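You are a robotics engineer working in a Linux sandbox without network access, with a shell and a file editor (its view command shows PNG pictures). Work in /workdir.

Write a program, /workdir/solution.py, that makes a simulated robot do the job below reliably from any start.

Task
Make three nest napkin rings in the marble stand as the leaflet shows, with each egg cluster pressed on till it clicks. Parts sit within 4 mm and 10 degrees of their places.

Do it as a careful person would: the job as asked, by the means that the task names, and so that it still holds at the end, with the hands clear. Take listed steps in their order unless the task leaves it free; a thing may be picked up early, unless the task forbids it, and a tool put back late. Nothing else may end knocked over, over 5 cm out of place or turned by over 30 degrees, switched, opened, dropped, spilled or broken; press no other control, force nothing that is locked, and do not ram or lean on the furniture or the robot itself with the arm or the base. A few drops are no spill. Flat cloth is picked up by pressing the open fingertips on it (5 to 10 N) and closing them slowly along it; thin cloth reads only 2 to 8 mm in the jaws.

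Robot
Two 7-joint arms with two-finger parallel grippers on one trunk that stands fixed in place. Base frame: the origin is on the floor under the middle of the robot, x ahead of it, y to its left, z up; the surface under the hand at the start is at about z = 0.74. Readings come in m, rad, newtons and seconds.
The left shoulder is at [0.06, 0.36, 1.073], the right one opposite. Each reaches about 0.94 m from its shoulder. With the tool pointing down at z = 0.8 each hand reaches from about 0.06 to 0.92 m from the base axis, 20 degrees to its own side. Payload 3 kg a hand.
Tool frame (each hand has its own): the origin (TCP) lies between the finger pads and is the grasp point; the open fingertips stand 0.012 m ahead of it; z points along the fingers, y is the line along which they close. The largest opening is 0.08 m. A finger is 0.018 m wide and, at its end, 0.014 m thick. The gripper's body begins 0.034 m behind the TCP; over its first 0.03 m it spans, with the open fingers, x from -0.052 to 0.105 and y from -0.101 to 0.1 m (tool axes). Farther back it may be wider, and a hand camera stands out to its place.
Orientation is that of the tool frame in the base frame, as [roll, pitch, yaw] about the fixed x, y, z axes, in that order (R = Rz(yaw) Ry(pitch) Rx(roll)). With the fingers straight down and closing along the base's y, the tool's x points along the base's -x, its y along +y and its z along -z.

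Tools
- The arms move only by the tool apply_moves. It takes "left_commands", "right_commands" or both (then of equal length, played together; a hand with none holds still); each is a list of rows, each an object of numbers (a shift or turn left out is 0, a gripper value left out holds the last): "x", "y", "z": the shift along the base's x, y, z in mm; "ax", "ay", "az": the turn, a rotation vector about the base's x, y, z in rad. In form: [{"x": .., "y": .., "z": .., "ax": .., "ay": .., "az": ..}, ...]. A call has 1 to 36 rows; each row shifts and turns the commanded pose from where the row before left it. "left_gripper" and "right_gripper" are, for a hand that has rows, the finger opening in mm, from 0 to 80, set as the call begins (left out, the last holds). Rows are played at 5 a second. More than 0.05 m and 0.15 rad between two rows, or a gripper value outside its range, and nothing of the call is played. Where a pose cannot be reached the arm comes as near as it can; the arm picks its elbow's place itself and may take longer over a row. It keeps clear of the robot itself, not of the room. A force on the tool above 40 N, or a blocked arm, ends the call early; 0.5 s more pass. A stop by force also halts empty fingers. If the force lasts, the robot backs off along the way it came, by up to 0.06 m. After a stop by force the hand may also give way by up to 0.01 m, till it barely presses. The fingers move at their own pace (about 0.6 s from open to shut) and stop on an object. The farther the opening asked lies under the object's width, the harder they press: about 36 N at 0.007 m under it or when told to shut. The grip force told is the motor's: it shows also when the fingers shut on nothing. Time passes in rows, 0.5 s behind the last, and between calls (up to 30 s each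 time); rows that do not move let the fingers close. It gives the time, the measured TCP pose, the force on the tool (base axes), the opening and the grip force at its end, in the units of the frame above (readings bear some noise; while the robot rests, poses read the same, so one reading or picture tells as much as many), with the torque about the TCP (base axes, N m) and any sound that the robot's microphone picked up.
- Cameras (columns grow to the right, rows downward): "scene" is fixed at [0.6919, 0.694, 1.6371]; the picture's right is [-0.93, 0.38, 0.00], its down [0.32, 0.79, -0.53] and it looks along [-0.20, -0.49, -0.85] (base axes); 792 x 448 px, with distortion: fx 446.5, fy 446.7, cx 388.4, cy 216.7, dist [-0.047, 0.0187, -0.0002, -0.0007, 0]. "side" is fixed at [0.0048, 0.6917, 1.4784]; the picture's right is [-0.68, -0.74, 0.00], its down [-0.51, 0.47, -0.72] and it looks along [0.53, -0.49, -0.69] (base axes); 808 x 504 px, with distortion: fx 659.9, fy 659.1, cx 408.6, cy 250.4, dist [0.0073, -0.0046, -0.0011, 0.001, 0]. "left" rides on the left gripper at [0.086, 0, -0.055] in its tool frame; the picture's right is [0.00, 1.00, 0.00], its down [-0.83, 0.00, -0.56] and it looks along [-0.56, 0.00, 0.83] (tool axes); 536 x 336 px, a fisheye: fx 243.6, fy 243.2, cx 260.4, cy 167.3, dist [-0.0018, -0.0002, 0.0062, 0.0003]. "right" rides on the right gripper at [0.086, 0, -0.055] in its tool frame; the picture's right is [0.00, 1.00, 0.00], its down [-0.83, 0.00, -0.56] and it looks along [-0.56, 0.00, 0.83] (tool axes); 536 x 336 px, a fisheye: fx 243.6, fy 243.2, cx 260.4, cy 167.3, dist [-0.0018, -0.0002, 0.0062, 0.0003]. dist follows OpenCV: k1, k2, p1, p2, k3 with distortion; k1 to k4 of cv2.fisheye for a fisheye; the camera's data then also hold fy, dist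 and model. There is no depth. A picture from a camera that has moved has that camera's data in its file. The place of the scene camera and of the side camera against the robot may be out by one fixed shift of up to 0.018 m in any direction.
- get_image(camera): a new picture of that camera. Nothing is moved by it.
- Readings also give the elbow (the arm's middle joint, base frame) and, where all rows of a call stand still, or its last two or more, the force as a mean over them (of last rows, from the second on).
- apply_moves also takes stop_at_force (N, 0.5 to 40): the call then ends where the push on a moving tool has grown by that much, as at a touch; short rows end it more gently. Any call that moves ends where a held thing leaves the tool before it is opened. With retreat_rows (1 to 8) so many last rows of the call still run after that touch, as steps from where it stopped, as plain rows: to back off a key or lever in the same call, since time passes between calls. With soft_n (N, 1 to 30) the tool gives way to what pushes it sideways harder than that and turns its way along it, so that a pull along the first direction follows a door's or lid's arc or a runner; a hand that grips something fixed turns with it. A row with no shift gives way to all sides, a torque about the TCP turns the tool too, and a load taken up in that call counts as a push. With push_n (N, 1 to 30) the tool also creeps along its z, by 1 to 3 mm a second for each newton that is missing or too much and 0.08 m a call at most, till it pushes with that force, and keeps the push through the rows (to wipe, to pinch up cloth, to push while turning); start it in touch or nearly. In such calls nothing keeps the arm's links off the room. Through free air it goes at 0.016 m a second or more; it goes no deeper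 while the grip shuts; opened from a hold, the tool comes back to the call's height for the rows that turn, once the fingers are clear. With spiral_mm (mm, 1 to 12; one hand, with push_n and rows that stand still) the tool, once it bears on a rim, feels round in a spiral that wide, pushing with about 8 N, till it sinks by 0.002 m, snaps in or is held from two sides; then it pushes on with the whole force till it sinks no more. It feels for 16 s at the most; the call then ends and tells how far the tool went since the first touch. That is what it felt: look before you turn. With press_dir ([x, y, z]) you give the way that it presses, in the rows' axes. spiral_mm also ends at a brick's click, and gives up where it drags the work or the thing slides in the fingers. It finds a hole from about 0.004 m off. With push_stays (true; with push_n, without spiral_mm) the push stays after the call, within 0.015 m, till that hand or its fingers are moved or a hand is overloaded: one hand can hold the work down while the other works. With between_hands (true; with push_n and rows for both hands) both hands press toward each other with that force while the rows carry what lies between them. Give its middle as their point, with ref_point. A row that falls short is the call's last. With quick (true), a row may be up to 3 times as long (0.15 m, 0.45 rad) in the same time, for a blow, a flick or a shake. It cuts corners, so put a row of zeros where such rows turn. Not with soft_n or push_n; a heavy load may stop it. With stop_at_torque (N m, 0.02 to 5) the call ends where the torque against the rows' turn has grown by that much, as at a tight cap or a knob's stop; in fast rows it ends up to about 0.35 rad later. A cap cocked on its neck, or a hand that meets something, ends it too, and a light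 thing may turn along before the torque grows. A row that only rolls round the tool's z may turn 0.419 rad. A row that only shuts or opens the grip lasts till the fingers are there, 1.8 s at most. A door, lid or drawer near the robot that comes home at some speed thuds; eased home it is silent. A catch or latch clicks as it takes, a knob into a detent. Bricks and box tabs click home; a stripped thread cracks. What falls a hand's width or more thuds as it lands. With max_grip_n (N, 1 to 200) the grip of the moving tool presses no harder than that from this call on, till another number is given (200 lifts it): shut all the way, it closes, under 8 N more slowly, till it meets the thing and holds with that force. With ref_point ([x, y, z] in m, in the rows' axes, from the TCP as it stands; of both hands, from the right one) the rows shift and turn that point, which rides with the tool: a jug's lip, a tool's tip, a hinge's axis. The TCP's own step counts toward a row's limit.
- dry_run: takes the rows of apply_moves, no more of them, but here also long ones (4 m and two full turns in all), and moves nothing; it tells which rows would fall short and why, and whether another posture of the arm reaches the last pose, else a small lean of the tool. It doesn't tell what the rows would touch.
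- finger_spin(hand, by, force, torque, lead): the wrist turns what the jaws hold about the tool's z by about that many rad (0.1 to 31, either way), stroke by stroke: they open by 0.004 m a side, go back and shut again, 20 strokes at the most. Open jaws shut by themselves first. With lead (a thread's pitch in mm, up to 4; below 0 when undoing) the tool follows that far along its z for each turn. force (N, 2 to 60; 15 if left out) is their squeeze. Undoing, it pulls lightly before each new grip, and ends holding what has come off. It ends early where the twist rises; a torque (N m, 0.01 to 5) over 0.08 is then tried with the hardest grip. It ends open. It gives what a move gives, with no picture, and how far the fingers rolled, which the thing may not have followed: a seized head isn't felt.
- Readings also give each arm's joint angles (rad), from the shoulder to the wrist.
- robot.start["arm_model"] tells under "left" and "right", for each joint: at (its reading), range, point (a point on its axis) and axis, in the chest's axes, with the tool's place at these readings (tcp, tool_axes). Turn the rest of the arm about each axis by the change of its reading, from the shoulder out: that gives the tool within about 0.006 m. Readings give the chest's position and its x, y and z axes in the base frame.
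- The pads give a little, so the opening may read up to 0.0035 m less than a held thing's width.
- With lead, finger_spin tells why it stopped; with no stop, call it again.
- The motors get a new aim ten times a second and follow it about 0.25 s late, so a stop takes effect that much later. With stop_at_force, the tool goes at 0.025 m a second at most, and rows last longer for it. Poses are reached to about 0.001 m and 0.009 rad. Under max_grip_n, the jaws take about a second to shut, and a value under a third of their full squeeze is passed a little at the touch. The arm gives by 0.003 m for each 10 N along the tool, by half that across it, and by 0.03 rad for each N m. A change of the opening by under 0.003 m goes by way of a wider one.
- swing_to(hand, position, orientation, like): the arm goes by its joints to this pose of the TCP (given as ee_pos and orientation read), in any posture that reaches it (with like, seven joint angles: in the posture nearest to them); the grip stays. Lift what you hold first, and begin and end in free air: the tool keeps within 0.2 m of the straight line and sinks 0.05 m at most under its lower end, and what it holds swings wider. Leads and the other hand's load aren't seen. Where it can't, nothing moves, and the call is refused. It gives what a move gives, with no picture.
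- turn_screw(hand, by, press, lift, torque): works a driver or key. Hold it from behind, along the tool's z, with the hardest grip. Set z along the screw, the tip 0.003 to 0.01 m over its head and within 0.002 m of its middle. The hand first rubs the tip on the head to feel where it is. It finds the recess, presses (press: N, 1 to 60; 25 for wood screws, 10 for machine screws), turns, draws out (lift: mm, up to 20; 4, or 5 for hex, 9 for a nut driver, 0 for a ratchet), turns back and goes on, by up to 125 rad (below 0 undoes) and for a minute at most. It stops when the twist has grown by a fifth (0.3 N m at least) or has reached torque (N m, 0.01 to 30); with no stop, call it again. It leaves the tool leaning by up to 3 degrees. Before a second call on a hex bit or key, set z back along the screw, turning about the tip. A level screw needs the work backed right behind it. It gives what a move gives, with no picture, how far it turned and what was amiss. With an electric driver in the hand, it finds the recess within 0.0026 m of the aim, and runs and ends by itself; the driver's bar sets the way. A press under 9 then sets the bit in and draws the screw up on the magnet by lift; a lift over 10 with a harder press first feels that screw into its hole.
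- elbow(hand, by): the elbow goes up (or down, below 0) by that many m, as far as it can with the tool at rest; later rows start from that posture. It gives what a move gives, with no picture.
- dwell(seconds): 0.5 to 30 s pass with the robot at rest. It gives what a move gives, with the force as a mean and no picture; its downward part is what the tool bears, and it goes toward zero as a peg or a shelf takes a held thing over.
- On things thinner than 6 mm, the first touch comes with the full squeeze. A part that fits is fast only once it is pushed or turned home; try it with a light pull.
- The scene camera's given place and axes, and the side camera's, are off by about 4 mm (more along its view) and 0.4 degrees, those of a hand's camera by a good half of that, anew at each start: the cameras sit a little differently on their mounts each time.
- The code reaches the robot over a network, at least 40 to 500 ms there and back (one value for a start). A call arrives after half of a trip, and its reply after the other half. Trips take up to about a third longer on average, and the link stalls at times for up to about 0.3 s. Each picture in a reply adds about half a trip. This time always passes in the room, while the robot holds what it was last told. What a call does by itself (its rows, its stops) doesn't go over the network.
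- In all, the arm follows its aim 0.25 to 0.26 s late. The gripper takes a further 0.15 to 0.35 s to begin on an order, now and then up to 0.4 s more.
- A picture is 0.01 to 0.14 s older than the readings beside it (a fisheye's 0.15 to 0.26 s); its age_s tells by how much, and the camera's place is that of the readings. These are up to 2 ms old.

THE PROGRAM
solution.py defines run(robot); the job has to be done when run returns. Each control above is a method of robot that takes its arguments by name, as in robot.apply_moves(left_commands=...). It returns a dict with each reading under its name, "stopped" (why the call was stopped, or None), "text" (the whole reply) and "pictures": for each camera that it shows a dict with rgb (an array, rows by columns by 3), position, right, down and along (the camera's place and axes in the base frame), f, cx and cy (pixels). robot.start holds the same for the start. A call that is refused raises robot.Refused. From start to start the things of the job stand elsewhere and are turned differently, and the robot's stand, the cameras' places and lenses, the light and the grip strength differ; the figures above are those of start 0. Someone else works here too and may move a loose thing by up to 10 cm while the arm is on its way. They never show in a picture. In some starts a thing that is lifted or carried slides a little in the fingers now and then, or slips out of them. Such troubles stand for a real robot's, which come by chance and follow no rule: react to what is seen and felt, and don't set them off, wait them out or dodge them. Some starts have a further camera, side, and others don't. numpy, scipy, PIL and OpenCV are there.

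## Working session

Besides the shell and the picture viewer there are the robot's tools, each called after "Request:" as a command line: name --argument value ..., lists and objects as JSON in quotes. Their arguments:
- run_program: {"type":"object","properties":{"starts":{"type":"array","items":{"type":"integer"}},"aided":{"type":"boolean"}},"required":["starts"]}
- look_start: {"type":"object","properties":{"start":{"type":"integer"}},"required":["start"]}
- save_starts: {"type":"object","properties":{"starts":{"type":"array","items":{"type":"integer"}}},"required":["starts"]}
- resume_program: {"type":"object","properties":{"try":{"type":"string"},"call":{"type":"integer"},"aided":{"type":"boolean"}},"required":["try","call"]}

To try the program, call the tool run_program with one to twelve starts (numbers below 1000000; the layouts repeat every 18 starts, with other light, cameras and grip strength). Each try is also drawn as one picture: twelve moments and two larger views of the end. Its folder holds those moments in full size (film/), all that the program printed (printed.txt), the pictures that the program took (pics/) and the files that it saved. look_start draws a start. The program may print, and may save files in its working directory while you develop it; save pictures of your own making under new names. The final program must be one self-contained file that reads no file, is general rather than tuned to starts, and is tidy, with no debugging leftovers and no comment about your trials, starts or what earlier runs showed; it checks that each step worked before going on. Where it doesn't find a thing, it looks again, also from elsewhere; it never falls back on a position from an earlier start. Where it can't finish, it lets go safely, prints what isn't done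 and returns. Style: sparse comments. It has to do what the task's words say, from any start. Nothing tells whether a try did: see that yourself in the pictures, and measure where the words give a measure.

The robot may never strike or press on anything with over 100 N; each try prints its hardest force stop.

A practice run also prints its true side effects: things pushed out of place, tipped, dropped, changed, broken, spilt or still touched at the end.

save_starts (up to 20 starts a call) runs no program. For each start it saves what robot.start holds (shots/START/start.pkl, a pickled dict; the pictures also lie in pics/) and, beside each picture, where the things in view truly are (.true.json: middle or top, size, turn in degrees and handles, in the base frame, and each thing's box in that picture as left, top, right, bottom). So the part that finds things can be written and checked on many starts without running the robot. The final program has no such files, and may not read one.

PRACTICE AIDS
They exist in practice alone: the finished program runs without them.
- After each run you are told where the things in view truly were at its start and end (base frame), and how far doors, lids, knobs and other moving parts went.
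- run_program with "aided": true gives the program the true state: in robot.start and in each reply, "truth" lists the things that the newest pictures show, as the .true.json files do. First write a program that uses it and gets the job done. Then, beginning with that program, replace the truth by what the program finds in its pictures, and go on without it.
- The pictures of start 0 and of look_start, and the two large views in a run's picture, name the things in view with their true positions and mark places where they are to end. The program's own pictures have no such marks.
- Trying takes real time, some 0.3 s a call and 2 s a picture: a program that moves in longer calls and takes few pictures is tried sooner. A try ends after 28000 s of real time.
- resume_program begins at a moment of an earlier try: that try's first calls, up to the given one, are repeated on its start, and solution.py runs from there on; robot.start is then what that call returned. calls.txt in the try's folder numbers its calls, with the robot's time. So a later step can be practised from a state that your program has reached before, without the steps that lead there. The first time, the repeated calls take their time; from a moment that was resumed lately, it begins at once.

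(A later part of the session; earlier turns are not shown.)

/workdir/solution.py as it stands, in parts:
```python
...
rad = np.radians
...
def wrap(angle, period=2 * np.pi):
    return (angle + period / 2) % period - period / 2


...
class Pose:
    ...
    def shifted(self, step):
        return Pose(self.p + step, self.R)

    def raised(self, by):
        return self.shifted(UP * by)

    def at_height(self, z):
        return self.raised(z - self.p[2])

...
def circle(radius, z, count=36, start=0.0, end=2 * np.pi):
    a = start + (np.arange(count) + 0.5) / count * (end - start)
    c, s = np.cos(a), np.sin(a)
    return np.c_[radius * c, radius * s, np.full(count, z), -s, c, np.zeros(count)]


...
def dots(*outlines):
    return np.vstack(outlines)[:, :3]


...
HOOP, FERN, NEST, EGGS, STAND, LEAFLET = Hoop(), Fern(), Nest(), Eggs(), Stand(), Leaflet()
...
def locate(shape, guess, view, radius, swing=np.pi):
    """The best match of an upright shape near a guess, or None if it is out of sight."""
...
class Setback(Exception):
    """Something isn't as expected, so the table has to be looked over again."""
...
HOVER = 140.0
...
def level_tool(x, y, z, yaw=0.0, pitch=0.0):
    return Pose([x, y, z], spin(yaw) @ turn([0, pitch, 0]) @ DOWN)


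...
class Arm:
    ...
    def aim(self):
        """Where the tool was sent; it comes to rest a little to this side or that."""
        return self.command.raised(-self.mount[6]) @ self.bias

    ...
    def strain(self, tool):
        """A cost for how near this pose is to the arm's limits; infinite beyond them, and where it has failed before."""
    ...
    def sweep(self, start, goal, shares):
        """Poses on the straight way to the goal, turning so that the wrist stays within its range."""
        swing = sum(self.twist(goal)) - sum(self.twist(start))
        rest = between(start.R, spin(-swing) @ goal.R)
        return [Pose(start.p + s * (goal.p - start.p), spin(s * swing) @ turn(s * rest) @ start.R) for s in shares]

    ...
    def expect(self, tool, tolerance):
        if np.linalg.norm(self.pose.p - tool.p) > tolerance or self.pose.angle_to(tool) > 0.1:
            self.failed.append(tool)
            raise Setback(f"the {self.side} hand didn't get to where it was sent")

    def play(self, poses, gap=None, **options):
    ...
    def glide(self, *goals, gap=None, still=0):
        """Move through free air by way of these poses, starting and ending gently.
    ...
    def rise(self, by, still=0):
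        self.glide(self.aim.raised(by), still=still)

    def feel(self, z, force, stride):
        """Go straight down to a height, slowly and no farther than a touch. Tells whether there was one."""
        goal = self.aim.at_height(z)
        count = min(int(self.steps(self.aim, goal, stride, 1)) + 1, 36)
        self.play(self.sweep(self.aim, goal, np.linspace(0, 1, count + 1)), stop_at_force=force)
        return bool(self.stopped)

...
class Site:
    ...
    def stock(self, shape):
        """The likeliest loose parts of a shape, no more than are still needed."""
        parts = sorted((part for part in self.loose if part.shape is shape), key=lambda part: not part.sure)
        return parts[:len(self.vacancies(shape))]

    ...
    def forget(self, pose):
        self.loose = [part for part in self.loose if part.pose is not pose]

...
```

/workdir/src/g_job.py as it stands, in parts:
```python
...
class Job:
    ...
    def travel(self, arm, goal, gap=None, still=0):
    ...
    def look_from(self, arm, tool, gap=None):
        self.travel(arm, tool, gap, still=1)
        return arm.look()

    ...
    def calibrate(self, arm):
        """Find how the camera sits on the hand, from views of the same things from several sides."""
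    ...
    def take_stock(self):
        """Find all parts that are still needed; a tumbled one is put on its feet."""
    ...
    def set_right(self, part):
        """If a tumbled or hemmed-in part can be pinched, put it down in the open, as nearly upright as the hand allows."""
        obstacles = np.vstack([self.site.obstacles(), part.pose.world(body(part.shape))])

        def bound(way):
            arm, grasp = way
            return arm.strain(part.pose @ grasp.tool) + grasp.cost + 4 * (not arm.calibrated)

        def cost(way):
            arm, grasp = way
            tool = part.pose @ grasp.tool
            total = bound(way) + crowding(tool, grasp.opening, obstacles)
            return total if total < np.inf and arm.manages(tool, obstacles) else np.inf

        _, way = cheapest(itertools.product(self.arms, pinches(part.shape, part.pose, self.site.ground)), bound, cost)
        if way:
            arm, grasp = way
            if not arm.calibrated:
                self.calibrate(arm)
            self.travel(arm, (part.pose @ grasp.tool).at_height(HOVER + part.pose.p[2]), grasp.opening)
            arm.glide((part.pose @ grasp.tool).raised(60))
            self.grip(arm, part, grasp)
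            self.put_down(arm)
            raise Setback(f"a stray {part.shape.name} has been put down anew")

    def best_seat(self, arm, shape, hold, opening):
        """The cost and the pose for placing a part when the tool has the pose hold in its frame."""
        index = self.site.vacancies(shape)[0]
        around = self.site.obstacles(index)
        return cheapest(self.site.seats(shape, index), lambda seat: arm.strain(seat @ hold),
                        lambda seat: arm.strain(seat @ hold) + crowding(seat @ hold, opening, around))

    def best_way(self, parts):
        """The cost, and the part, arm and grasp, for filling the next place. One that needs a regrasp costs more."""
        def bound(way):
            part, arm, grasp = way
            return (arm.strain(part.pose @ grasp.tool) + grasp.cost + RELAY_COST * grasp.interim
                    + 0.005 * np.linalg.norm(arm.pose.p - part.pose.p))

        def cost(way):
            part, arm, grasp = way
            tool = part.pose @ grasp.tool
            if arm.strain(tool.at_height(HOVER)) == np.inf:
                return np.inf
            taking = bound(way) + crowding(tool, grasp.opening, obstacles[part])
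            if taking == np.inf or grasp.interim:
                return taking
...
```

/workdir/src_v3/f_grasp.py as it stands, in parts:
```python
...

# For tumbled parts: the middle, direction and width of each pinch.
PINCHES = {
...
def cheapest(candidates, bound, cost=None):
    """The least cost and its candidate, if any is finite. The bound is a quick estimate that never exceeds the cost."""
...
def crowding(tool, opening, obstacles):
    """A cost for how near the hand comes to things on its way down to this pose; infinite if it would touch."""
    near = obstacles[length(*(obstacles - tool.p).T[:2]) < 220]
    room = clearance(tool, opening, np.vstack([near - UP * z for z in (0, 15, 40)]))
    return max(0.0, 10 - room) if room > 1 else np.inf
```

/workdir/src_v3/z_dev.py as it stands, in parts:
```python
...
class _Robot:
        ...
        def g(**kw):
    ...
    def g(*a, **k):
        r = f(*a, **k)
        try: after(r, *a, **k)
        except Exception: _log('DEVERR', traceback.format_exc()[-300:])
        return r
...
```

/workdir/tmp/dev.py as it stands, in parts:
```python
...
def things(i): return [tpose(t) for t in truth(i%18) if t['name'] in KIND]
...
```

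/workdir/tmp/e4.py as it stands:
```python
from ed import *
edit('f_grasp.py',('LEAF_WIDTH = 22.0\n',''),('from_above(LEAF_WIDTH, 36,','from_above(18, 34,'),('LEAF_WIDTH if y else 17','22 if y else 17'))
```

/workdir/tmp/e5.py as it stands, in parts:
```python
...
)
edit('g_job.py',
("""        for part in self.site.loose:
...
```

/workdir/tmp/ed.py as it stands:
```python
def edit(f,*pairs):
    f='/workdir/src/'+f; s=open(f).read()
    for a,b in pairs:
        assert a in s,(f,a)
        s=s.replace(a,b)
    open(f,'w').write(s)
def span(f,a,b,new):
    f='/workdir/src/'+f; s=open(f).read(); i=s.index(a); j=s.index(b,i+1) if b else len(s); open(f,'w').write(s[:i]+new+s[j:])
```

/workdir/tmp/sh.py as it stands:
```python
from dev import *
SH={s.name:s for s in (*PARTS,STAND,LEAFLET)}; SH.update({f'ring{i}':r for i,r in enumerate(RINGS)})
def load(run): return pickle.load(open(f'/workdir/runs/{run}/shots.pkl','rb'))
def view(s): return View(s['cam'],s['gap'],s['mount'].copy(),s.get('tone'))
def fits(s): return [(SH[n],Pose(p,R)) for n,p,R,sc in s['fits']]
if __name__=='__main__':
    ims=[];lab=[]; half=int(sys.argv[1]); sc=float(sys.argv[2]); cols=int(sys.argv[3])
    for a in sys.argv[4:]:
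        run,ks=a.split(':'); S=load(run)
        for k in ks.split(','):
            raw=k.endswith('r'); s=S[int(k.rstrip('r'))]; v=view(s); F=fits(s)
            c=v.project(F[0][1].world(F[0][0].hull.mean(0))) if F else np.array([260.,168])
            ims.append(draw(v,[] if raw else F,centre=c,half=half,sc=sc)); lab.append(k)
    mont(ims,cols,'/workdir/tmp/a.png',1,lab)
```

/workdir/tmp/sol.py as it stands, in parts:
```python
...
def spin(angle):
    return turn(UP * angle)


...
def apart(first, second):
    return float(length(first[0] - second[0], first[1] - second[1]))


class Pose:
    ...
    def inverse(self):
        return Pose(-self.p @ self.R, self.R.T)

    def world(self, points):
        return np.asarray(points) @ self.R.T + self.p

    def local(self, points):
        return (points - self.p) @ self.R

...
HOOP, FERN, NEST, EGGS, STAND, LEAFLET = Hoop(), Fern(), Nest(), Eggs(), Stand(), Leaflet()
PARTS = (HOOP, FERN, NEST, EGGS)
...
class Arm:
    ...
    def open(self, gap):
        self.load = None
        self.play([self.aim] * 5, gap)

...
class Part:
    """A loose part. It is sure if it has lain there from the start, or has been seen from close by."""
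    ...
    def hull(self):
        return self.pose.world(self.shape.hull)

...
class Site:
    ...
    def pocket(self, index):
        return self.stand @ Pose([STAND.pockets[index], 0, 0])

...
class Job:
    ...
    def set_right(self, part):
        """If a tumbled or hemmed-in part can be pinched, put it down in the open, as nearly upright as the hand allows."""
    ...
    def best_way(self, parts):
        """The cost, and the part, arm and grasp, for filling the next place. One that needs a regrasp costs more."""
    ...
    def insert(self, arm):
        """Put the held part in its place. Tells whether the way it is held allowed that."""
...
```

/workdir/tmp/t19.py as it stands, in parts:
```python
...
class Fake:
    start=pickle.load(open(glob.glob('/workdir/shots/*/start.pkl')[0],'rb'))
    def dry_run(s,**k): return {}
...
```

```bash
cd /workdir/tmp && cat > t31.py <<'E'
from sh import *
from multiprocessing import Pool
import time
class Fake:
    start=pickle.load(open(glob.glob('/workdir/shots/*/start.pkl')[0],'rb'))
    def dry_run(s,**k): return {}
class Got(Exception): pass
def mk(seed):
    rng=np.random.default_rng(seed); n=seed%18; T=things(n); shape=PARTS[1+(seed//18)%3]; idx=int(rng.integers(3))
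    job=Job(Fake()); site=job.site
    site.stand=[p for s,p in T if s is STAND][0]; site.leaflet=[p for s,p in T+[(LEAFLET,Pose([900,300,0]))] if s is LEAFLET][0]
    site.outline=np.array([[250,-500],[1080,-500],[1080,800],[250,800.]])
    k=PARTS.index(shape); site.built=[k+1 if i<idx else k for i in range(3)]
    site.loose=[Part(s,p) for s,p in T if s in PARTS[k+1:]]
    while True:
        pose=site.pocket(idx)@Pose([rng.uniform(-60,60),rng.choice([-1,1])*rng.uniform(35,85),0],spin(rng.uniform(0,6.3)))
        h=pose.world(shape.hull); l=site.stand.local(h)
        if not ((abs(l[:,0])<150.5)&(abs(l[:,1])<32.5)).any() and all(cKDTree(p.hull[:,:2]).query(h[:,:2])[0].min()>6 and apart(p.pose.p,pose.p)>30 for p in site.loose) and site.leaflet.local(h)[:,0].max()<0: break
    part=Part(shape,pose); site.loose.insert(0,part)
    for a in job.arms: a.calibrated=True; a.glide=lambda *a,**k:0
    job.travel=lambda *a,**k:0
    return job,part
def one(seed):
    job,part=mk(seed)
    def grip(arm,part,g): raise Got(f'pinch w{g.width:.0f} cost {g.cost:.0f} tilt {180-np.degrees((part.pose@g.tool).tilt):.0f}')
    job.grip=grip
    c,way=job.best_way([part])
    if way: return part.shape.name,'plain',''
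    try: job.set_right(part)
    except Got as e: return part.shape.name,'pinch',str(e)
    l=job.site.stand.inverse()@part.pose
    return part.shape.name,'none',f'{seed} {l.p[:2].round()} {np.degrees(l.yaw):.0f} {job.site.built}'
if __name__=='__main__':
    R=Pool(2).map(one,range(162),2)
    from collections import Counter
    print(sorted(Counter(r[:2] for r in R).items()))
    for r in sorted(R):
        if r[1]!='plain': print(r)
E
time python t31.py
```

```text
[(('egg cluster', 'none'), 1), (('egg cluster', 'pinch'), 33), (('egg cluster', 'plain'), 20), (('fern', 'none'), 14), (('fern', 'pinch'), 2), (('fern', 'plain'), 38), (('nest', 'pinch'), 4), (('nest', 'plain'), 50)]
('egg cluster', 'none', '145 [-28.  79.] 76 [4, 3, 3]')
('egg cluster', 'pinch', 'pinch w28 cost 4 tilt 36')
('egg cluster', 'pinch', 'pinch w28 cost 5 tilt 28')
('egg cluster', 'pinch', 'pinch w28 cost 5 tilt 28')
('egg cluster', 'pinch', 'pinch w28 cost 5 tilt 36')
('egg cluster', 'pinch', 'pinch w28 cost 5 tilt 40')
('egg cluster', 'pinch', 'pinch w28 cost 5 tilt 40')
('egg cluster', 'pinch', 'pinch w28 cost 5 tilt 40')
('egg cluster', 'pinch', 'pinch w28 cost 6 tilt 44')
('egg cluster', 'pinch', 'pinch w28 cost 6 tilt 44')
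('egg cluster', 'pinch', 'pinch w28 cost 7 tilt 32')
('egg cluster', 'pinch', 'pinch w28 cost 7 tilt 36')
('egg cluster', 'pinch', 'pinch w28 cost 7 tilt 36')
('egg cluster', 'pinch', 'pinch w28 cost 7 tilt 36')
('egg cluster', 'pinch', 'pinch w28 cost 7 tilt 36')
('egg cluster', 'pinch', 'pinch w28 cost 8 tilt 40')
('egg cluster', 'pinch', 'pinch w28 cost 8 tilt 40')
('egg cluster', 'pinch', 'pinch w29 cost 77 tilt 36')
('egg cluster', 'pinch', 'pinch w30 cost 76 tilt 40')
('egg cluster', 'pinch', 'pinch w30 cost 77 tilt 36')
('egg cluster', 'pinch', 'pinch w30 cost 77 tilt 36')
('egg cluster', 'pinch', 'pinch w31 cost 3 tilt 24')
('egg cluster', 'pinch', 'pinch w31 cost 4 tilt 24')
('egg cluster', 'pinch', 'pinch w31 cost 4 tilt 32')
('egg cluster', 'pinch', 'pinch w31 cost 4 tilt 32')
('egg cluster', 'pinch', 'pinch w31 cost 4 tilt 36')
('egg cluster', 'pinch', 'pinch w31 cost 4 tilt 8')
('egg cluster', 'pinch', 'pinch w31 cost 5 tilt 28')
('egg cluster', 'pinch', 'pinch w31 cost 5 tilt 40')
('egg cluster', 'pinch', 'pinch w31 cost 5 tilt 40')
('egg cluster', 'pinch', 'pinch w31 cost 6 tilt 24')
('egg cluster', 'pinch', 'pinch w31 cost 6 tilt 28')
('egg cluster', 'pinch', 'pinch w31 cost 7 tilt 36')
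('egg cluster', 'pinch', 'pinch w31 cost 7 tilt 36')
('fern', 'none', '109 [41. 73.] 120 [2, 1, 1]')
('fern', 'none', '110 [ 17. -57.] -103 [2, 1, 1]')
('fern', 'none', '111 [34. 75.] 134 [2, 1, 1]')
('fern', 'none', '118 [53. 49.] 78 [2, 1, 1]')
('fern', 'none', '120 [-87. -55.] -80 [1, 1, 1]')
('fern', 'none', '122 [61. 54.] 76 [2, 2, 1]')
('fern', 'none', '124 [59. 48.] -102 [2, 2, 1]')
('fern', 'none', '3 [102. -64.] -94 [2, 2, 1]')
('fern', 'none', '58 [-28.  56.] 94 [2, 1, 1]')
('fern', 'none', '63 [-36.  53.] 104 [2, 1, 1]')
('fern', 'none', '65 [-98. -54.] 83 [1, 1, 1]')
('fern', 'none', '67 [ 55. -61.] 107 [2, 2, 1]')
('fern', 'none', '70 [ -6. -47.] 79 [2, 1, 1]')
('fern', 'none', '9 [-26.  65.] -79 [2, 1, 1]')
('fern', 'pinch', 'pinch w17 cost 22 tilt 22')
('fern', 'pinch', 'pinch w22 cost 3 tilt 0')
('nest', 'pinch', 'pinch w50 cost 3 tilt 16')
('nest', 'pinch', 'pinch w50 cost 6 tilt 32')
('nest', 'pinch', 'pinch w50 cost 7 tilt 36')
('nest', 'pinch', 'pinch w50 cost 7 tilt 40')
real	1m40.328s
user	3m9.010s
sys	0m1.057s
```

```bash
cd /workdir && cat > tmp/e6.py <<'E'
from ed import *
edit('g_job.py',
("""            raise Setback(f"a stray {part.shape.name} has been put down anew")
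""","""            raise Setback(f"a stray {part.shape.name} has been put down anew")
        if part.shape is FERN and not part.tumbled:
            self.drag(part)

    def drag(self, part):
        \"\"\"Draw a fern that no pinch can reach out into the open, with the shut fingertips pressed on its hub.\"\"\"
        obstacles = self.site.obstacles(part)
        nearest = cKDTree(obstacles).query
        step = max(dots(circle(50, 0, 16)), key=lambda step: np.prod([nearest(part.hull + s * step)[0].min() for s in (0.2, 0.5, 1)]))
        _, way = cheapest([(arm, part.pose @ touch) for arm in self.arms for touch in HUB_TOUCHES if arm.calibrated],
                          lambda way: 10 * (np.pi - way[1].tilt) + sum(
                              way[0].strain(tool) + crowding(tool, 0, obstacles) for tool in (way[1], way[1].shifted(step))))
        if way:
            arm, tool = way
            self.travel(arm, tool.at_height(HOVER), 0)
            arm.glide(tool.raised(60))
            self.site.forget(part.pose)
            arm.feel(tool.p[2] - 4, 3, 2.0)
            arm.expect(tool, 5)
            arm.play(arm.sweep(arm.aim, arm.aim.shifted(step), np.linspace(0, 1, 16)), push_n=4, press_dir=[0, 0, -1])
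            arm.rise(45)
            raise Setback("a fern has been drawn out into the open")
"""))
edit('f_grasp.py',
("""# For tumbled parts: the middle""","""HUB_TOUCHES = [level_tool(0, 0, FERN.height, yaw, pitch) @ Pose([9 * np.sign(pitch), 0, -12])
               for yaw in rad(np.arange(0, 360, 15)) for pitch in rad([0, -15, 15, -30, 30, -42, 42])]

# For tumbled parts: the middle"""))
E
cd tmp && python e6.py && cat > t32.py <<'E'
from t31 import *
def two(seed):
    job,part=mk(seed); out=[]
    def tr(arm,t,g): raise Got(f'{arm.side} tilt {180-np.degrees(t.tilt):.0f}')
    job.travel=tr; t0=time.time()
    try: job.drag(part)
    except Got as e: return seed,str(e),round(time.time()-t0,1)
    return seed,None
print(*Pool(2).map(two,[109,110,111,118,120,122,124,3,58,63,65,67,70,9]),sep='\n')
E
python t32.py
cat > drag_tail.py <<'E'

def _experiment(robot):
    global HUB_TOUCHES
    job = Job(robot); job.take_stock(); ALL = list(HUB_TOUCHES)
    for pitch in (0, 15, 30, 42):
        HUB_TOUCHES = [t for t in ALL if abs(180 - np.degrees(t.tilt) - pitch) < 1]
        part = min(job.site.stock(FERN), key=lambda p: apart(p.pose.p, [550, 300]))
        arm = job.arms[1]
        if not arm.calibrated: job.calibrate(arm)
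        view = job.look_from(arm, level_tool(*part.pose.p[:2], 140), 80); part.pose = locate(FERN, part.pose, view, 14).pose
        was = part.pose
        try: job.drag(part); print('no way')
        except Setback as e: print(e)
        view = job.look_from(arm, level_tool(*arm.pose.p[:2], 140), 80); m = max([locate(FERN, g, view, 30) for g in (was, Pose(arm.pose.p * [1, 1, 0]))], key=lambda m: m.score)
        print(pitch, 'moved', m.pose.p - was.p, np.degrees(wrap(m.pose.yaw - was.yaw, np.pi)), m.score)
        job.site.loose.append(Part(FERN, m.pose))
_run = _experiment
E
cd .. && ./build.sh && cat tmp/drag_tail.py >> solution.py
```

```text
(109, None)
(110, 'left tilt 15', 0.8)
(111, 'left tilt 0', 0.8)
(118, 'left tilt 0', 1.5)
(120, 'left tilt 0', 0.5)
(122, None)
(124, None)
(3, 'right tilt 15', 1.0)
(58, 'left tilt 15', 0.7)
(63, 'left tilt 42', 0.7)
(65, 'left tilt 15', 0.6)
(67, 'left tilt 15', 0.9)
(70, None)
(9, 'left tilt 0', 0.7)
1881 solution.py
```

Request:
run_program --starts '[64]' --aided true

```text
start 64: the program ran to its end; ended at 167 s after 77 calls; force stops 0; side effects: none; picture: runs/026_start64/film.png
truly, at the start (base frame, m): marble stand middle [0.605, 0.2, 0.751], turned -90.0 degrees; steel hoop middle [0.451, 0.329, 0.773], turned -10.0 degrees; fern sprig middle [0.711, 0.369, 0.744], turned -54.0 degrees; twig nest middle [0.711, 0.034, 0.747], turned 79.0 degrees; steel hoop middle [0.707, 0.162, 0.773], turned 36.0 degrees; fern sprig middle [0.519, 0.423, 0.744], turned 35.0 degrees; twig nest middle [0.733, 0.267, 0.747], turned -152.0 degrees; steel hoop middle [0.762, 0.505, 0.773], turned 77.0 degrees; fern sprig middle [0.481, 0.186, 0.744], turned -35.0 degrees; twig nest middle [0.847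, -0.116, 0.747], turned 29.0 degrees; egg cluster middle [0.552, -0.044, 0.753], turned 146.0 degrees; egg cluster middle [0.646, -0.013, 0.753], turned 156.0 degrees; egg cluster middle [0.612, -0.189, 0.753], turned 95.0 degrees; leaflet middle [0.905, 0.256, 0.873], turned -91.0 degrees
truly, at the end (base frame, m): marble stand middle [0.605, 0.2, 0.751], turned -90.0 degrees; steel hoop middle [0.451, 0.329, 0.773], turned -10.0 degrees; fern sprig middle [0.711, 0.369, 0.744], turned -54.0 degrees; twig nest middle [0.711, 0.034, 0.747], turned 79.0 degrees; steel hoop middle [0.707, 0.162, 0.773], turned 36.0 degrees; fern sprig middle [0.491, 0.464, 0.744], turned 35.0 degrees; twig nest middle [0.733, 0.267, 0.747], turned -152.0 degrees; steel hoop middle [0.762, 0.505, 0.773], turned 77.0 degrees; fern sprig middle [0.36, 0.191, 0.744], turned -35.0 degrees; twig nest middle [0.847, -0.116, 0.747], turned 29.0 degrees; egg cluster middle [0.552, -0.044, 0.753], turned 146.0 degrees; egg cluster middle [0.646, -0.013, 0.753], turned 156.0 degrees; egg cluster middle [0.612, -0.189, 0.753], turned 95.0 degrees
a fern has been drawn out into the open
0 moved [-27.5  42.    0. ] -0.10006359194894843 0.6622044961536735
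a fern has been drawn out into the open
15 moved [-34.9  24.5   0. ] -0.15289138368409924 0.6761149964393319
a fern has been drawn out into the open
30 moved [-44.7   8.7   0. ] -0.43322312034971583 0.7401446315859684
a fern has been drawn out into the open
42 moved [-40.8 -27.9   0. ] -0.33967004333692485 0.6994887585115779
calls 77 pics 19 clock 166.7 cpu 17
```

```bash
cd /workdir/tmp && cat > t33.py <<'E'
from t31 import *
for seed in (109,122,124,70):
    job,part=mk(seed); ob=job.site.obstacles(part); nearest=cKDTree(ob).query
    steps=sorted(dots(circle(50,0,16)),key=lambda step:-np.prod([nearest(part.hull+s*step)[0].min() for s in (0.2,0.5,1)]))
    print(seed,part.pose.p,[ (job.site.stand.local(part.pose.p+s)[:2]).round().tolist() for s in steps[:4]], [(p.shape.name,job.site.stand.local(p.pose.p)[:2].round().tolist()) for p in job.site.loose if apart(p.pose.p,part.pose.p)<130])
    ok=[(a,part.pose@t) for a in job.arms for t in HUB_TOUCHES if a.strain(part.pose@t)<np.inf]
    ok2=[(a,t) for a,t in ok if crowding(t,0,ob)<np.inf]
    print(len(ok),len(ok2),[sum(a.strain(t.shifted(s))+crowding(t.shifted(s),0,ob)<np.inf for a,t in ok2) for s in steps[:6]])
E
python t33.py
```

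```text
109 [770.35   9.95   0.  ] [[91.0, 72.0], [-9.0, 73.0], [87.0, 91.0], [-5.0, 92.0]] [('fern', [41.0, 73.0]), ('egg cluster', [68.0, 121.0])]
101 6 [np.int64(0), np.int64(0), np.int64(0), np.int64(1), np.int64(0), np.int64(0)]
122 [668.2  -10.37   0.  ] [[100.0, 86.0], [84.0, 98.0], [29.0, 92.0], [66.0, 104.0]] [('fern', [61.0, 54.0])]
234 3 [np.int64(0), np.int64(0), np.int64(0), np.int64(3), np.int64(0), np.int64(0)]
124 [557.12 177.86   0.  ] [[49.0, 97.0], [69.0, 97.0], [31.0, 89.0], [87.0, 89.0]] [('fern', [59.0, 48.0])]
250 0 [0, 0, 0, 0, 0, 0]
70 [492.33  83.46   0.  ] [[36.0, -74.0], [-47.0, -74.0], [22.0, -88.0], [-33.0, -88.0]] [('fern', [-6.0, -47.0]), ('egg cluster', [-1.0, -106.0])]
280 0 [0, 0, 0, 0, 0, 0]
```

```bash
cd /workdir && cat > tmp/e7.py <<'E'
from ed import *
span('g_job.py','    def drag(self, part):','    def best_seat(',
'''    def drag(self, part):
        """Draw a fern that no pinch can reach out into the open, with the shut fingertips pressed on its hub."""
        obstacles = self.site.obstacles(part)
        nearest = cKDTree(obstacles).query

        def room(step):
            return np.prod([nearest(part.hull + share * step)[0].min() for share in (0.2, 0.5, 1)])

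        def cost(way):
            arm, start, end = way
            return 10 * (np.pi - start.tilt) + sum(arm.strain(tool) + crowding(tool, 0, obstacles) for tool in (start, end))

        for step in sorted(dots(circle(50, 0, 16)), key=room, reverse=True)[:6]:
            _, way = cheapest([(arm, part.pose @ touch, part.pose.shifted(step) @ touch)
                               for arm in self.arms if arm.calibrated for touch in HUB_TOUCHES], cost)
            if way:
                arm, start, _ = way
                self.travel(arm, start.at_height(HOVER), 0)
                arm.glide(start.raised(60))
                self.site.forget(part.pose)
                arm.feel(start.p[2] - 4, 3, 2.0)
                arm.expect(start, 5)
                arm.play(arm.sweep(arm.aim, arm.aim.shifted(step), np.linspace(0, 1, 16)), push_n=4, press_dir=[0, 0, -1])
                arm.rise(45)
                raise Setback("a fern has been drawn out into the open")

''')
E
cd tmp && python e7.py && python t32.py; cd .. && ./build.sh && cat tmp/inject_tail.py >> solution.py
```

```text
(109, 'left tilt 15', 3.2)
(110, 'left tilt 15', 0.6)
(111, 'left tilt 0', 0.9)
(118, 'left tilt 0', 1.2)
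(120, 'left tilt 0', 0.4)
(122, 'right tilt 15', 4.3)
(124, None)
(3, 'right tilt 15', 0.7)
(58, 'left tilt 15', 0.5)
(63, 'left tilt 42', 0.5)
(65, 'left tilt 15', 0.5)
(67, 'left tilt 15', 0.6)
(70, None)
(9, 'left tilt 0', 0.5)
1888 solution.py
```

Request:
run_program --starts '[56,60,64,67,68,69,70,71]' --aided true

```text
start 56: the program ran to its end; ended at 1706 s after 664 calls; force stops 0; side effects: none; picture: runs/027_start56/film.png
truly, at the start (base frame, m): marble stand middle [0.578, 0.223, 0.751], turned 104.0 degrees; steel hoop middle [0.604, 0.552, 0.773], turned 67.0 degrees; fern sprig middle [0.444, 0.241, 0.744], turned -71.0 degrees; twig nest middle [0.522, -0.025, 0.747], turned -99.0 degrees; steel hoop middle [0.539, 0.421, 0.773], turned -116.0 degrees; fern sprig middle [0.718, 0.461, 0.744], turned -99.0 degrees; twig nest middle [0.469, -0.18, 0.747], turned 42.0 degrees; steel hoop middle [0.743, 0.252, 0.773], turned -98.0 degrees; fern sprig middle [0.355, 0.358, 0.744], turned 165.0 degrees; twig nest middle [0.738, 0.157, 0.747], turned -29.0 degrees; egg cluster middle [0.464, 0.124, 0.753], turned -58.0 degrees; egg cluster middle [0.634, 0.008, 0.753], turned 56.0 degrees; egg cluster middle [0.69, 0.282, 0.753], turned -172.0 degrees; bud vase middle [0.97, -0.31, 0.815], turned -70.0 degrees
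truly, at the end (base frame, m): marble stand middle [0.578, 0.223, 0.751], turned 104.0 degrees; steel hoop middle [0.577, 0.223, 0.784], turned 104.0 degrees; fern sprig middle [0.577, 0.224, 0.803], turned -76.0 degrees; twig nest middle [0.522, -0.025, 0.747], turned -99.0 degrees; steel hoop middle [0.553, 0.32, 0.784], turned -76.0 degrees; fern sprig middle [0.553, 0.32, 0.803], turned -76.0 degrees; twig nest middle [0.469, -0.18, 0.747], turned 42.0 degrees; steel hoop middle [0.602, 0.126, 0.784], turned -76.0 degrees; fern sprig middle [0.583, 0.174, 0.767], turned -75.0 degrees; twig nest middle [0.738, 0.157, 0.747], turned -29.0 degrees; egg cluster middle [0.464, 0.124, 0.753], turned -58.0 degrees; egg cluster middle [0.634, 0.008, 0.753], turned 56.0 degrees; egg cluster middle [0.69, 0.282, 0.753], turned -172.0 degrees
put down 89
INJ fern d27 h98 175
exam fern 0.60 t14 205
tw -0; tw -1; no fern was found that a hand can take
exam fern 0.59 t1 242
tw 0; tw -1; no fern was found that a hand can take
exam fern 0.63 t1 280
tw 0; tw -1; no fern was found that a hand can take
exam fern 0.61 t14 317
tw -0; tw -1; no fern was found that a hand can take
exam fern 0.62 t1 355
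tw 1; tw -1; no fern was found that a hand can take
exam fern 0.62 t1 392
tw 0; tw -1; no fern was found that a hand can take
exam fern 0.60 t1 430
tw 0; tw -1; no fern was found that a hand can take
exam fern 0.59 t1 465
tw 0; tw -1; no fern was found that a hand can take
exam fern 0.60 t1 502
tw 0; tw -1; no fern was found that a hand can take
exam fern 0.59 t1 539
tw 0; tw -1; no fern was found that a hand can take
exam fern 0.61 t1 577
tw -0; tw -1; no fern was found that a hand can take
exam fern 0.62 t1 614
tw -0; tw -1; no fern was found that a hand can take
exam fern 0.62 t1 656
tw 0; tw -1; no fern was found that a hand can take
Not done: ring 1 lacks its nest, egg cluster.
Not done: ring 2 lacks its nest, egg cluster.
Not done: ring 3 lacks its fern, nest, egg cluster.
calls 664 pics 210 clock 1706.2 cpu 403

start 60: the program ran to its end; ended at 3959 s after 1808 calls; force stops 0; side effects: none; picture: runs/027_start60/film.png
truly, at the start (base frame, m): marble stand middle [0.624, 0.121, 0.751], turned -87.0 degrees; steel hoop middle [0.479, 0.416, 0.773], turned 147.0 degrees; fern sprig middle [0.396, 0.257, 0.744], turned -73.0 degrees; twig nest middle [0.603, -0.133, 0.747], turned -90.0 degrees; steel hoop middle [0.545, 0.341, 0.773], turned -172.0 degrees; fern sprig middle [0.642, 0.398, 0.744], turned 101.0 degrees; twig nest middle [0.508, 0.058, 0.747], turned -4.0 degrees; steel hoop middle [0.727, 0.005, 0.773], turned -106.0 degrees; fern sprig middle [0.508, 0.178, 0.744], turned -172.0 degrees; twig nest middle [0.597, -0.283, 0.747], turned -125.0 degrees; egg cluster middle [0.743, -0.243, 0.753], turned -14.0 degrees; egg cluster middle [0.675, -0.116, 0.753], turned -180.0 degrees; egg cluster middle [0.503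, -0.253, 0.753], turned 99.0 degrees
truly, at the end (base frame, m): marble stand middle [0.624, 0.121, 0.751], turned -87.0 degrees; steel hoop middle [0.619, 0.219, 0.784], turned 93.0 degrees; fern sprig middle [0.624, 0.12, 0.803], turned -87.0 degrees; twig nest middle [0.619, 0.219, 0.814], turned -56.0 degrees; steel hoop middle [0.624, 0.12, 0.784], turned 93.0 degrees; fern sprig middle [0.619, 0.219, 0.803], turned 94.0 degrees; twig nest middle [0.623, 0.119, 0.814], turned -61.0 degrees; steel hoop middle [0.629, 0.02, 0.784], turned -87.0 degrees; fern sprig middle [0.628, 0.02, 0.803], turned -89.0 degrees; twig nest middle [0.629, 0.021, 0.814], turned -9.0 degrees; egg cluster middle [0.624, 0.118, 0.825], turned -87.0 degrees; egg cluster middle [0.691, 0.08, 0.753], turned -123.0 degrees; egg cluster middle [0.619, 0.217, 0.825], turned -87.0 degrees
INJ nest d11 h92 226
exam nest 0.52 t52 259
tw 0; tw -1; put down 651
a stray nest has been put down anew
exam nest 0.52 t1 686
tw 1; tw -0; tw -37; tw 4; INJ egg cluster d30 h96 776
exam egg  0.11 t86 810
exam egg  0.20 t88 826
exam egg  0.18 t125 841
exam egg  0.16 t6 858
tw 1; tw -0; tw 6; tw -2; no egg cluster was found that a hand can take
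exam egg  0.15 t92 930
exam egg  0.21 t64 946
exam egg  0.18 t125 961
exam egg  0.16 t90 979
tw 0; tw -0; tw -2; no egg cluster was found that a hand can take
exam egg  0.17 t87 1021
exam egg  0.22 t62 1040
exam egg  0.18 t82 1055
exam egg  0.13 t83 1069
tw 1; tw -0; tw -2; no egg cluster was found that a hand can take
exam egg  0.17 t86 1108
exam egg  0.19 t63 1125
exam egg  0.18 t83 1141
exam egg  0.16 t145 1155
tw 1; tw -0; tw -1; no egg cluster was found that a hand can take
exam egg  0.18 t90 1195
exam egg  0.22 t62 1212
exam egg  0.17 t83 1227
exam egg  0.14 t84 1241
tw 1; tw -0; tw -2; no egg cluster was found that a hand can take
exam egg  0.17 t86 1280
exam egg  0.13 t93 1295
exam egg  0.23 t62 1311
exam egg  0.19 t81 1326
exam egg  0.14 t55 1340
tw 1; tw 0; tw -1; no egg cluster was found that a hand can take
exam egg  0.16 t86 1379
exam egg  0.12 t86 1393
exam egg  0.22 t64 1409
exam egg  0.19 t75 1424
exam egg  0.16 t118 1438
tw 1; tw -0; tw -1; no egg cluster was found that a hand can take
exam egg  0.16 t86 1480
exam egg  0.20 t62 1495
exam egg  0.18 t125 1510
exam egg  0.15 t120 1524
tw 1; tw -1; tw -2; no egg cluster was found that a hand can take
exam egg  0.18 t90 1564
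exam egg  0.12 t94 1579
exam egg  0.22 t65 1596
exam egg  0.18 t82 1611
exam egg  0.14 t83 1625
tw 1; tw -0; tw -2; no egg cluster was found that a hand can take
exam egg  0.17 t86 1664
exam egg  0.21 t63 1680
exam egg  0.17 t125 1695
exam egg  0.15 t67 1709
tw 1; tw -0; tw -2; no egg cluster was found that a hand can take
exam egg  0.16 t90 1749
exam egg  0.22 t63 1765
exam egg  0.18 t81 1781
exam egg  0.11 t121 1795
tw 1; tw -0; tw -2; no egg cluster was found that a hand can take
Not done: ring 3 lacks its egg cluster.
calls 1808 pics 426 clock 3958.4 cpu 724

start 64: the program ran to its end; ended at 931 s after 462 calls; force stops 0; side effects: none; picture: runs/027_start64/film.png
truly, at the start (base frame, m): marble stand middle [0.605, 0.2, 0.751], turned -90.0 degrees; steel hoop middle [0.451, 0.329, 0.773], turned -10.0 degrees; fern sprig middle [0.711, 0.369, 0.744], turned -54.0 degrees; twig nest middle [0.711, 0.034, 0.747], turned 79.0 degrees; steel hoop middle [0.707, 0.162, 0.773], turned 36.0 degrees; fern sprig middle [0.519, 0.423, 0.744], turned 35.0 degrees; twig nest middle [0.733, 0.267, 0.747], turned -152.0 degrees; steel hoop middle [0.762, 0.505, 0.773], turned 77.0 degrees; fern sprig middle [0.481, 0.186, 0.744], turned -35.0 degrees; twig nest middle [0.847, -0.116, 0.747], turned 29.0 degrees; egg cluster middle [0.552, -0.044, 0.753], turned 146.0 degrees; egg cluster middle [0.646, -0.013, 0.753], turned 156.0 degrees; egg cluster middle [0.612, -0.189, 0.753], turned 95.0 degrees; leaflet middle [0.905, 0.256, 0.873], turned -91.0 degrees
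truly, at the end (base frame, m): marble stand middle [0.605, 0.2, 0.751], turned -90.0 degrees; steel hoop middle [0.605, 0.299, 0.784], turned -90.0 degrees; fern sprig middle [0.604, 0.199, 0.803], turned 90.0 degrees; twig nest middle [0.605, 0.299, 0.814], turned 100.0 degrees; steel hoop middle [0.604, 0.199, 0.784], turned 90.0 degrees; fern sprig middle [0.604, 0.1, 0.803], turned 91.0 degrees; twig nest middle [0.604, 0.199, 0.814], turned -62.0 degrees; steel hoop middle [0.604, 0.1, 0.784], turned 90.0 degrees; fern sprig middle [0.604, 0.298, 0.803], turned 92.0 degrees; twig nest middle [0.604, 0.1, 0.814], turned 15.0 degrees; egg cluster middle [0.604, 0.197, 0.825], turned -90.0 degrees; egg cluster middle [0.605, 0.297, 0.825], turned -91.0 degrees; egg cluster middle [0.604, 0.098, 0.825], turned -89.0 degrees
put down 89
tw 6; tw 1; INJ fern d31 h92 154
exam fern 0.67 t0 189
tw -0; INJ nest d53 h102 326
exam nest 0.55 t0 356
tw 12; tw 2; tw 1; tw -1; calls 462 pics 97 clock 930.8 cpu 78

start 67: the program ran to its end; ended at 1225 s after 556 calls; force stops 0; side effects: none; picture: runs/027_start67/film.png
truly, at the start (base frame, m): marble stand middle [0.615, 0.206, 0.751], turned 169.0 degrees; steel hoop middle [0.576, 0.031, 0.773], turned -62.0 degrees; fern sprig middle [0.371, 0.467, 0.744], turned -126.0 degrees; twig nest middle [0.353, -0.037, 0.747], turned 38.0 degrees; steel hoop middle [0.561, 0.307, 0.773], turned 9.0 degrees; fern sprig middle [0.709, 0.56, 0.744], turned -125.0 degrees; twig nest middle [0.586, -0.136, 0.747], turned -152.0 degrees; steel hoop middle [0.755, 0.414, 0.773], turned -123.0 degrees; fern sprig middle [0.557, 0.398, 0.744], turned 112.0 degrees; twig nest middle [0.75, 0.011,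 0.747], turned -102.0 degrees; egg cluster middle [0.622, -0.038, 0.753], turned 167.0 degrees; egg cluster middle [0.666, 0.041, 0.753], turned 144.0 degrees; egg cluster middle [0.724, -0.142, 0.753], turned -157.0 degrees; leaflet middle [0.907, 0.164, 0.873], turned -90.0 degrees; bud vase middle [0.97, -0.36, 0.815], turned -70.0 degrees
truly, at the end (base frame, m): marble stand middle [0.615, 0.206, 0.751], turned 169.0 degrees; steel hoop middle [0.614, 0.206, 0.784], turned -11.0 degrees; fern sprig middle [0.714, 0.186, 0.803], turned 169.0 degrees; twig nest middle [0.614, 0.205, 0.814], turned 86.0 degrees; steel hoop middle [0.518, 0.225, 0.784], turned -11.0 degrees; fern sprig middle [0.615, 0.206, 0.803], turned 169.0 degrees; twig nest middle [0.518, 0.225, 0.814], turned -157.0 degrees; steel hoop middle [0.713, 0.186, 0.784], turned -11.0 degrees; fern sprig middle [0.518, 0.225, 0.803], turned -11.0 degrees; twig nest middle [0.713, 0.186, 0.814], turned -143.0 degrees; egg cluster middle [0.52, 0.225, 0.825], turned -11.0 degrees; egg cluster middle [0.616, 0.205, 0.825], turned -11.0 degrees; egg cluster middle [0.715, 0.185, 0.825], turned -12.0 degrees
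INJ hoop d41 h80 63
exam hoop 0.70 t90 92
put down 119
a stray hoop has been put down anew
exam hoop 0.58 t0 154
the fern slipped out of the fingers
exam fern 0.71 t1 265
tw 0; INJ nest d37 h90 319
exam nest 0.45 t165 361
tw -6; tw 0; tw 0; tw -0; put down 400
a stray nest has been put down anew
exam nest 0.59 t0 431
tw 0; tw -0; tw -0; calls 556 pics 127 clock 1224.7 cpu 153

start 68: the program ran to its end; ended at 1308 s after 582 calls; force stops 0; side effects: none; picture: runs/027_start68/film.png
truly, at the start (base frame, m): marble stand middle [0.621, 0.056, 0.751], turned -96.0 degrees; steel hoop middle [0.606, 0.286, 0.773], turned -128.0 degrees; fern sprig middle [0.355, 0.211, 0.744], turned 125.0 degrees; twig nest middle [0.524, 0.162, 0.747], turned 146.0 degrees; steel hoop middle [0.712, 0.192, 0.773], turned 74.0 degrees; fern sprig middle [0.621, 0.431, 0.744], turned 98.0 degrees; twig nest middle [0.422, -0.278, 0.747], turned -144.0 degrees; steel hoop middle [0.446, 0.091, 0.773], turned 166.0 degrees; fern sprig middle [0.389, 0.423, 0.744], turned -126.0 degrees; twig nest middle [0.641, -0.164, 0.747], turned -22.0 degrees; egg cluster middle [0.51, -0.09, 0.753], turned -23.0 degrees; egg cluster middle [0.646, -0.342, 0.753], turned 158.0 degrees; egg cluster middle [0.876, -0.159, 0.753], turned 83.0 degrees; leaflet middle [0.856, 0.205, 0.873], turned -91.0 degrees
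truly, at the end (base frame, m): marble stand middle [0.621, 0.056, 0.751], turned -96.0 degrees; steel hoop middle [0.631, 0.155, 0.784], turned -96.0 degrees; fern sprig middle [0.611, -0.043, 0.803], turned -96.0 degrees; twig nest middle [0.62, 0.057, 0.814], turned 111.0 degrees; steel hoop middle [0.612, -0.043, 0.784], turned 84.0 degrees; fern sprig middle [0.62, 0.057, 0.803], turned 84.0 degrees; twig nest middle [0.632, 0.155, 0.814], turned -120.0 degrees; steel hoop middle [0.621, 0.057, 0.784], turned 84.0 degrees; fern sprig middle [0.632, 0.156, 0.803], turned -96.0 degrees; twig nest middle [0.611, -0.043, 0.814], turned 3.0 degrees; egg cluster middle [0.631, 0.153, 0.825], turned -96.0 degrees; egg cluster middle [0.62, 0.055, 0.825], turned -96.0 degrees; egg cluster middle [0.612, -0.045, 0.825], turned -94.0 degrees
put down 90
INJ fern d46 h90 127
exam fern 0.58 t1 157
exam nest 0.63 t1 187
put down 248
a stray fern has been put down anew
exam fern 0.55 t1 283
the fern is no longer where it was
exam fern 0.64 t1 367
tw -1; tw 0; INJ egg cluster d79 h97 510
exam egg  0.69 t1 545
tw -2; tw 0; tw -1; calls 582 pics 125 clock 1307.9 cpu 139

start 69: the program ran to its end; ended at 1528 s after 714 calls; force stops 0; side effects: none; picture: runs/027_start69/film.png
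truly, at the start (base frame, m): marble stand middle [0.586, 0.279, 0.751], turned -74.0 degrees; steel hoop middle [0.419, 0.276, 0.773], turned 88.0 degrees; fern sprig middle [0.731, 0.366, 0.744], turned -87.0 degrees; twig nest middle [0.655, -0.072, 0.747], turned -29.0 degrees; steel hoop middle [0.662, 0.537, 0.773], turned 57.0 degrees; fern sprig middle [0.729, 0.463, 0.744], turned 159.0 degrees; twig nest middle [0.458, 0.199, 0.747], turned -169.0 degrees; steel hoop middle [0.458, 0.545, 0.773], turned -41.0 degrees; fern sprig middle [0.704, 0.641, 0.744], turned -82.0 degrees; twig nest middle [0.707, 0.068, 0.747], turned 62.0 degrees; egg cluster middle [0.778, -0.002, 0.753], turned -23.0 degrees; egg cluster middle [0.71, 0.268, 0.753], turned -53.0 degrees; egg cluster middle [0.385, 0.139, 0.753], turned 85.0 degrees; leaflet middle [0.897, 0.282, 0.873], turned -89.0 degrees
truly, at the end (base frame, m): marble stand middle [0.586, 0.279, 0.751], turned -74.0 degrees; steel hoop middle [0.558, 0.374, 0.784], turned 106.0 degrees; fern sprig middle [0.557, 0.374, 0.803], turned -75.0 degrees; twig nest middle [0.613, 0.183, 0.814], turned -13.0 degrees; steel hoop middle [0.585, 0.279, 0.784], turned -74.0 degrees; fern sprig middle [0.613, 0.183, 0.803], turned 106.0 degrees; twig nest middle [0.585, 0.279, 0.814], turned -135.0 degrees; steel hoop middle [0.613, 0.183, 0.784], turned -74.0 degrees; fern sprig middle [0.585, 0.28, 0.803], turned -72.0 degrees; twig nest middle [0.558, 0.374, 0.814], turned 78.0 degrees; egg cluster middle [0.613, 0.181, 0.825], turned -74.0 degrees; egg cluster middle [0.586, 0.277, 0.825], turned -74.0 degrees; egg cluster middle [0.558, 0.372, 0.825], turned -74.0 degrees
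INJ hoop d27 h39 42
exam hoop 0.28 t2 71
exam hoop 0.21 t43 86
exam hoop 0.25 t115 101
exam hoop 0.24 t116 115
no hoop was found that a hand can take
exam hoop 0.24 t5 198
exam hoop 0.54 t89 215
put down 249
a stray hoop has been put down anew
exam hoop 0.55 t0 283
INJ egg cluster d35 h96 462
exam egg  0.57 t94 499
tw -1; tw 8; tw 1; tw -1; put down 543
a stray egg cluster has been put down anew
exam egg  0.70 t62 581
tw -1; tw 1; tw -1; put down 630
a stray egg cluster has been put down anew
exam egg  0.69 t1 663
tw -1; tw 1; tw -1; calls 714 pics 159 clock 1527.5 cpu 273

start 70: the program ran to its end; ended at 1565 s after 620 calls; force stops 1, the hardest at 40 N; side effects: none; picture: runs/027_start70/film.png
truly, at the start (base frame, m): marble stand middle [0.498, 0.13, 0.751], turned 0.0 degrees; steel hoop middle [0.725, 0.594, 0.773], turned -83.0 degrees; fern sprig middle [0.69, 0.441, 0.744], turned -104.0 degrees; twig nest middle [0.375, -0.047, 0.747], turned 167.0 degrees; steel hoop middle [0.586, 0.398, 0.773], turned 41.0 degrees; fern sprig middle [0.527, 0.614, 0.744], turned -161.0 degrees; twig nest middle [0.707, -0.03, 0.747], turned 152.0 degrees; steel hoop middle [0.713, 0.37, 0.773], turned -23.0 degrees; fern sprig middle [0.545, 0.284, 0.744], turned 61.0 degrees; twig nest middle [0.69, 0.215, 0.747], turned 8.0 degrees; egg cluster middle [0.499, 0.025, 0.753], turned 38.0 degrees; egg cluster middle [0.634, -0.062, 0.753], turned -104.0 degrees; egg cluster middle [0.656, -0.169, 0.753], turned -3.0 degrees
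truly, at the end (base frame, m): marble stand middle [0.498, 0.13, 0.751], turned 0.0 degrees; steel hoop middle [0.598, 0.131, 0.784], turned 0.0 degrees; fern sprig middle [0.398, 0.13, 0.803], turned -178.0 degrees; twig nest middle [0.499, 0.13, 0.814], turned -161.0 degrees; steel hoop middle [0.499, 0.131, 0.784], turned 0.0 degrees; fern sprig middle [0.5, 0.13, 0.803], turned -180.0 degrees; twig nest middle [0.598, 0.131, 0.814], turned -177.0 degrees; steel hoop middle [0.398, 0.129, 0.784], turned 1.0 degrees; fern sprig middle [0.598, 0.131, 0.803], turned 1.0 degrees; twig nest middle [0.398, 0.13, 0.814], turned -38.0 degrees; egg cluster middle [0.6, 0.131, 0.825], turned 0.0 degrees; egg cluster middle [0.4, 0.129, 0.825], turned 0.0 degrees; egg cluster middle [0.501, 0.131, 0.825], turned 0.0 degrees
the hoop is no longer where it was
exam hoop 0.39 t98 95
exam hoop 0.26 t104 111
exam hoop 0.25 t3 131
exam hoop 0.24 t111 150
exam hoop 0.25 t93 169
the fern is no longer where it was
exam fern 0.77 t1 272
exam egg  0.00 t124 286
the left arm was stopped: stopped in row 6 (left hand): the force on the tool passed its limit at 40 N (the readings are from after the stop); the commanded pose is now the measured one
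exam egg  0.68 t1 324
tw 1; INJ fern d43 h90 341
exam fern 0.70 t1 379
tw 2; INJ nest d33 h89 435
exam nest 0.60 t0 470
tw 7; tw 2; tw 0; tw 1; calls 620 pics 155 clock 1564.7 cpu 234

start 71: the program ran to its end; ended at 1414 s after 744 calls; force stops 0; side effects: none; picture: runs/027_start71/film.png
truly, at the start (base frame, m): marble stand middle [0.667, 0.194, 0.751], turned -91.0 degrees; steel hoop middle [0.71, 0.602, 0.773], turned -29.0 degrees; fern sprig middle [0.605, 0.526, 0.744], turned 74.0 degrees; twig nest middle [0.633, -0.02, 0.747], turned -4.0 degrees; steel hoop middle [0.731, 0.396, 0.773], turned 153.0 degrees; fern sprig middle [0.559, 0.233, 0.744], turned -79.0 degrees; twig nest middle [0.528, 0.082, 0.747], turned -119.0 degrees; steel hoop middle [0.855, 0.528, 0.773], turned -78.0 degrees; fern sprig middle [0.773, 0.299, 0.744], turned -164.0 degrees; twig nest middle [0.586, -0.176, 0.747], turned -61.0 degrees; egg cluster middle [0.695, -0.135, 0.753], turned 36.0 degrees; egg cluster middle [0.77, 0.062, 0.753], turned -169.0 degrees; egg cluster middle [0.807, -0.041, 0.753], turned -17.0 degrees
truly, at the end (base frame, m): marble stand middle [0.667, 0.194, 0.751], turned -91.0 degrees; steel hoop middle [0.669, 0.295, 0.784], turned -91.0 degrees; fern sprig middle [0.667, 0.195, 0.803], turned 89.0 degrees; twig nest middle [0.669, 0.294, 0.814], turned -6.0 degrees; steel hoop middle [0.667, 0.195, 0.784], turned 89.0 degrees; fern sprig middle [0.669, 0.295, 0.803], turned -92.0 degrees; twig nest middle [0.666, 0.195, 0.814], turned -147.0 degrees; steel hoop middle [0.665, 0.094, 0.784], turned -92.0 degrees; fern sprig middle [0.665, 0.094, 0.803], turned -90.0 degrees; twig nest middle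 [0.665, 0.094, 0.814], turned -32.0 degrees; egg cluster middle [0.669, 0.293, 0.825], turned -91.0 degrees; egg cluster middle [0.666, 0.193, 0.825], turned -92.0 degrees; egg cluster middle [0.665, 0.092, 0.825], turned -91.0 degrees
INJ hoop d47 h90 61
exam hoop 0.71 t120 100
put down 140
a stray hoop has been put down anew
exam hoop 0.65 t90 184
put down 224
a stray hoop has been put down anew
exam hoop 0.56 t1 268
put down 304
INJ fern d42 h90 361
exam fern 0.71 t0 392
tw 4; put down 479
a stray fern has been put down anew
exam fern 0.74 t0 522
tw 4; the fern is no longer where it was
exam fern 0.76 t0 567
tw 4; calls 744 pics 142 clock 1414.4 cpu 204
```

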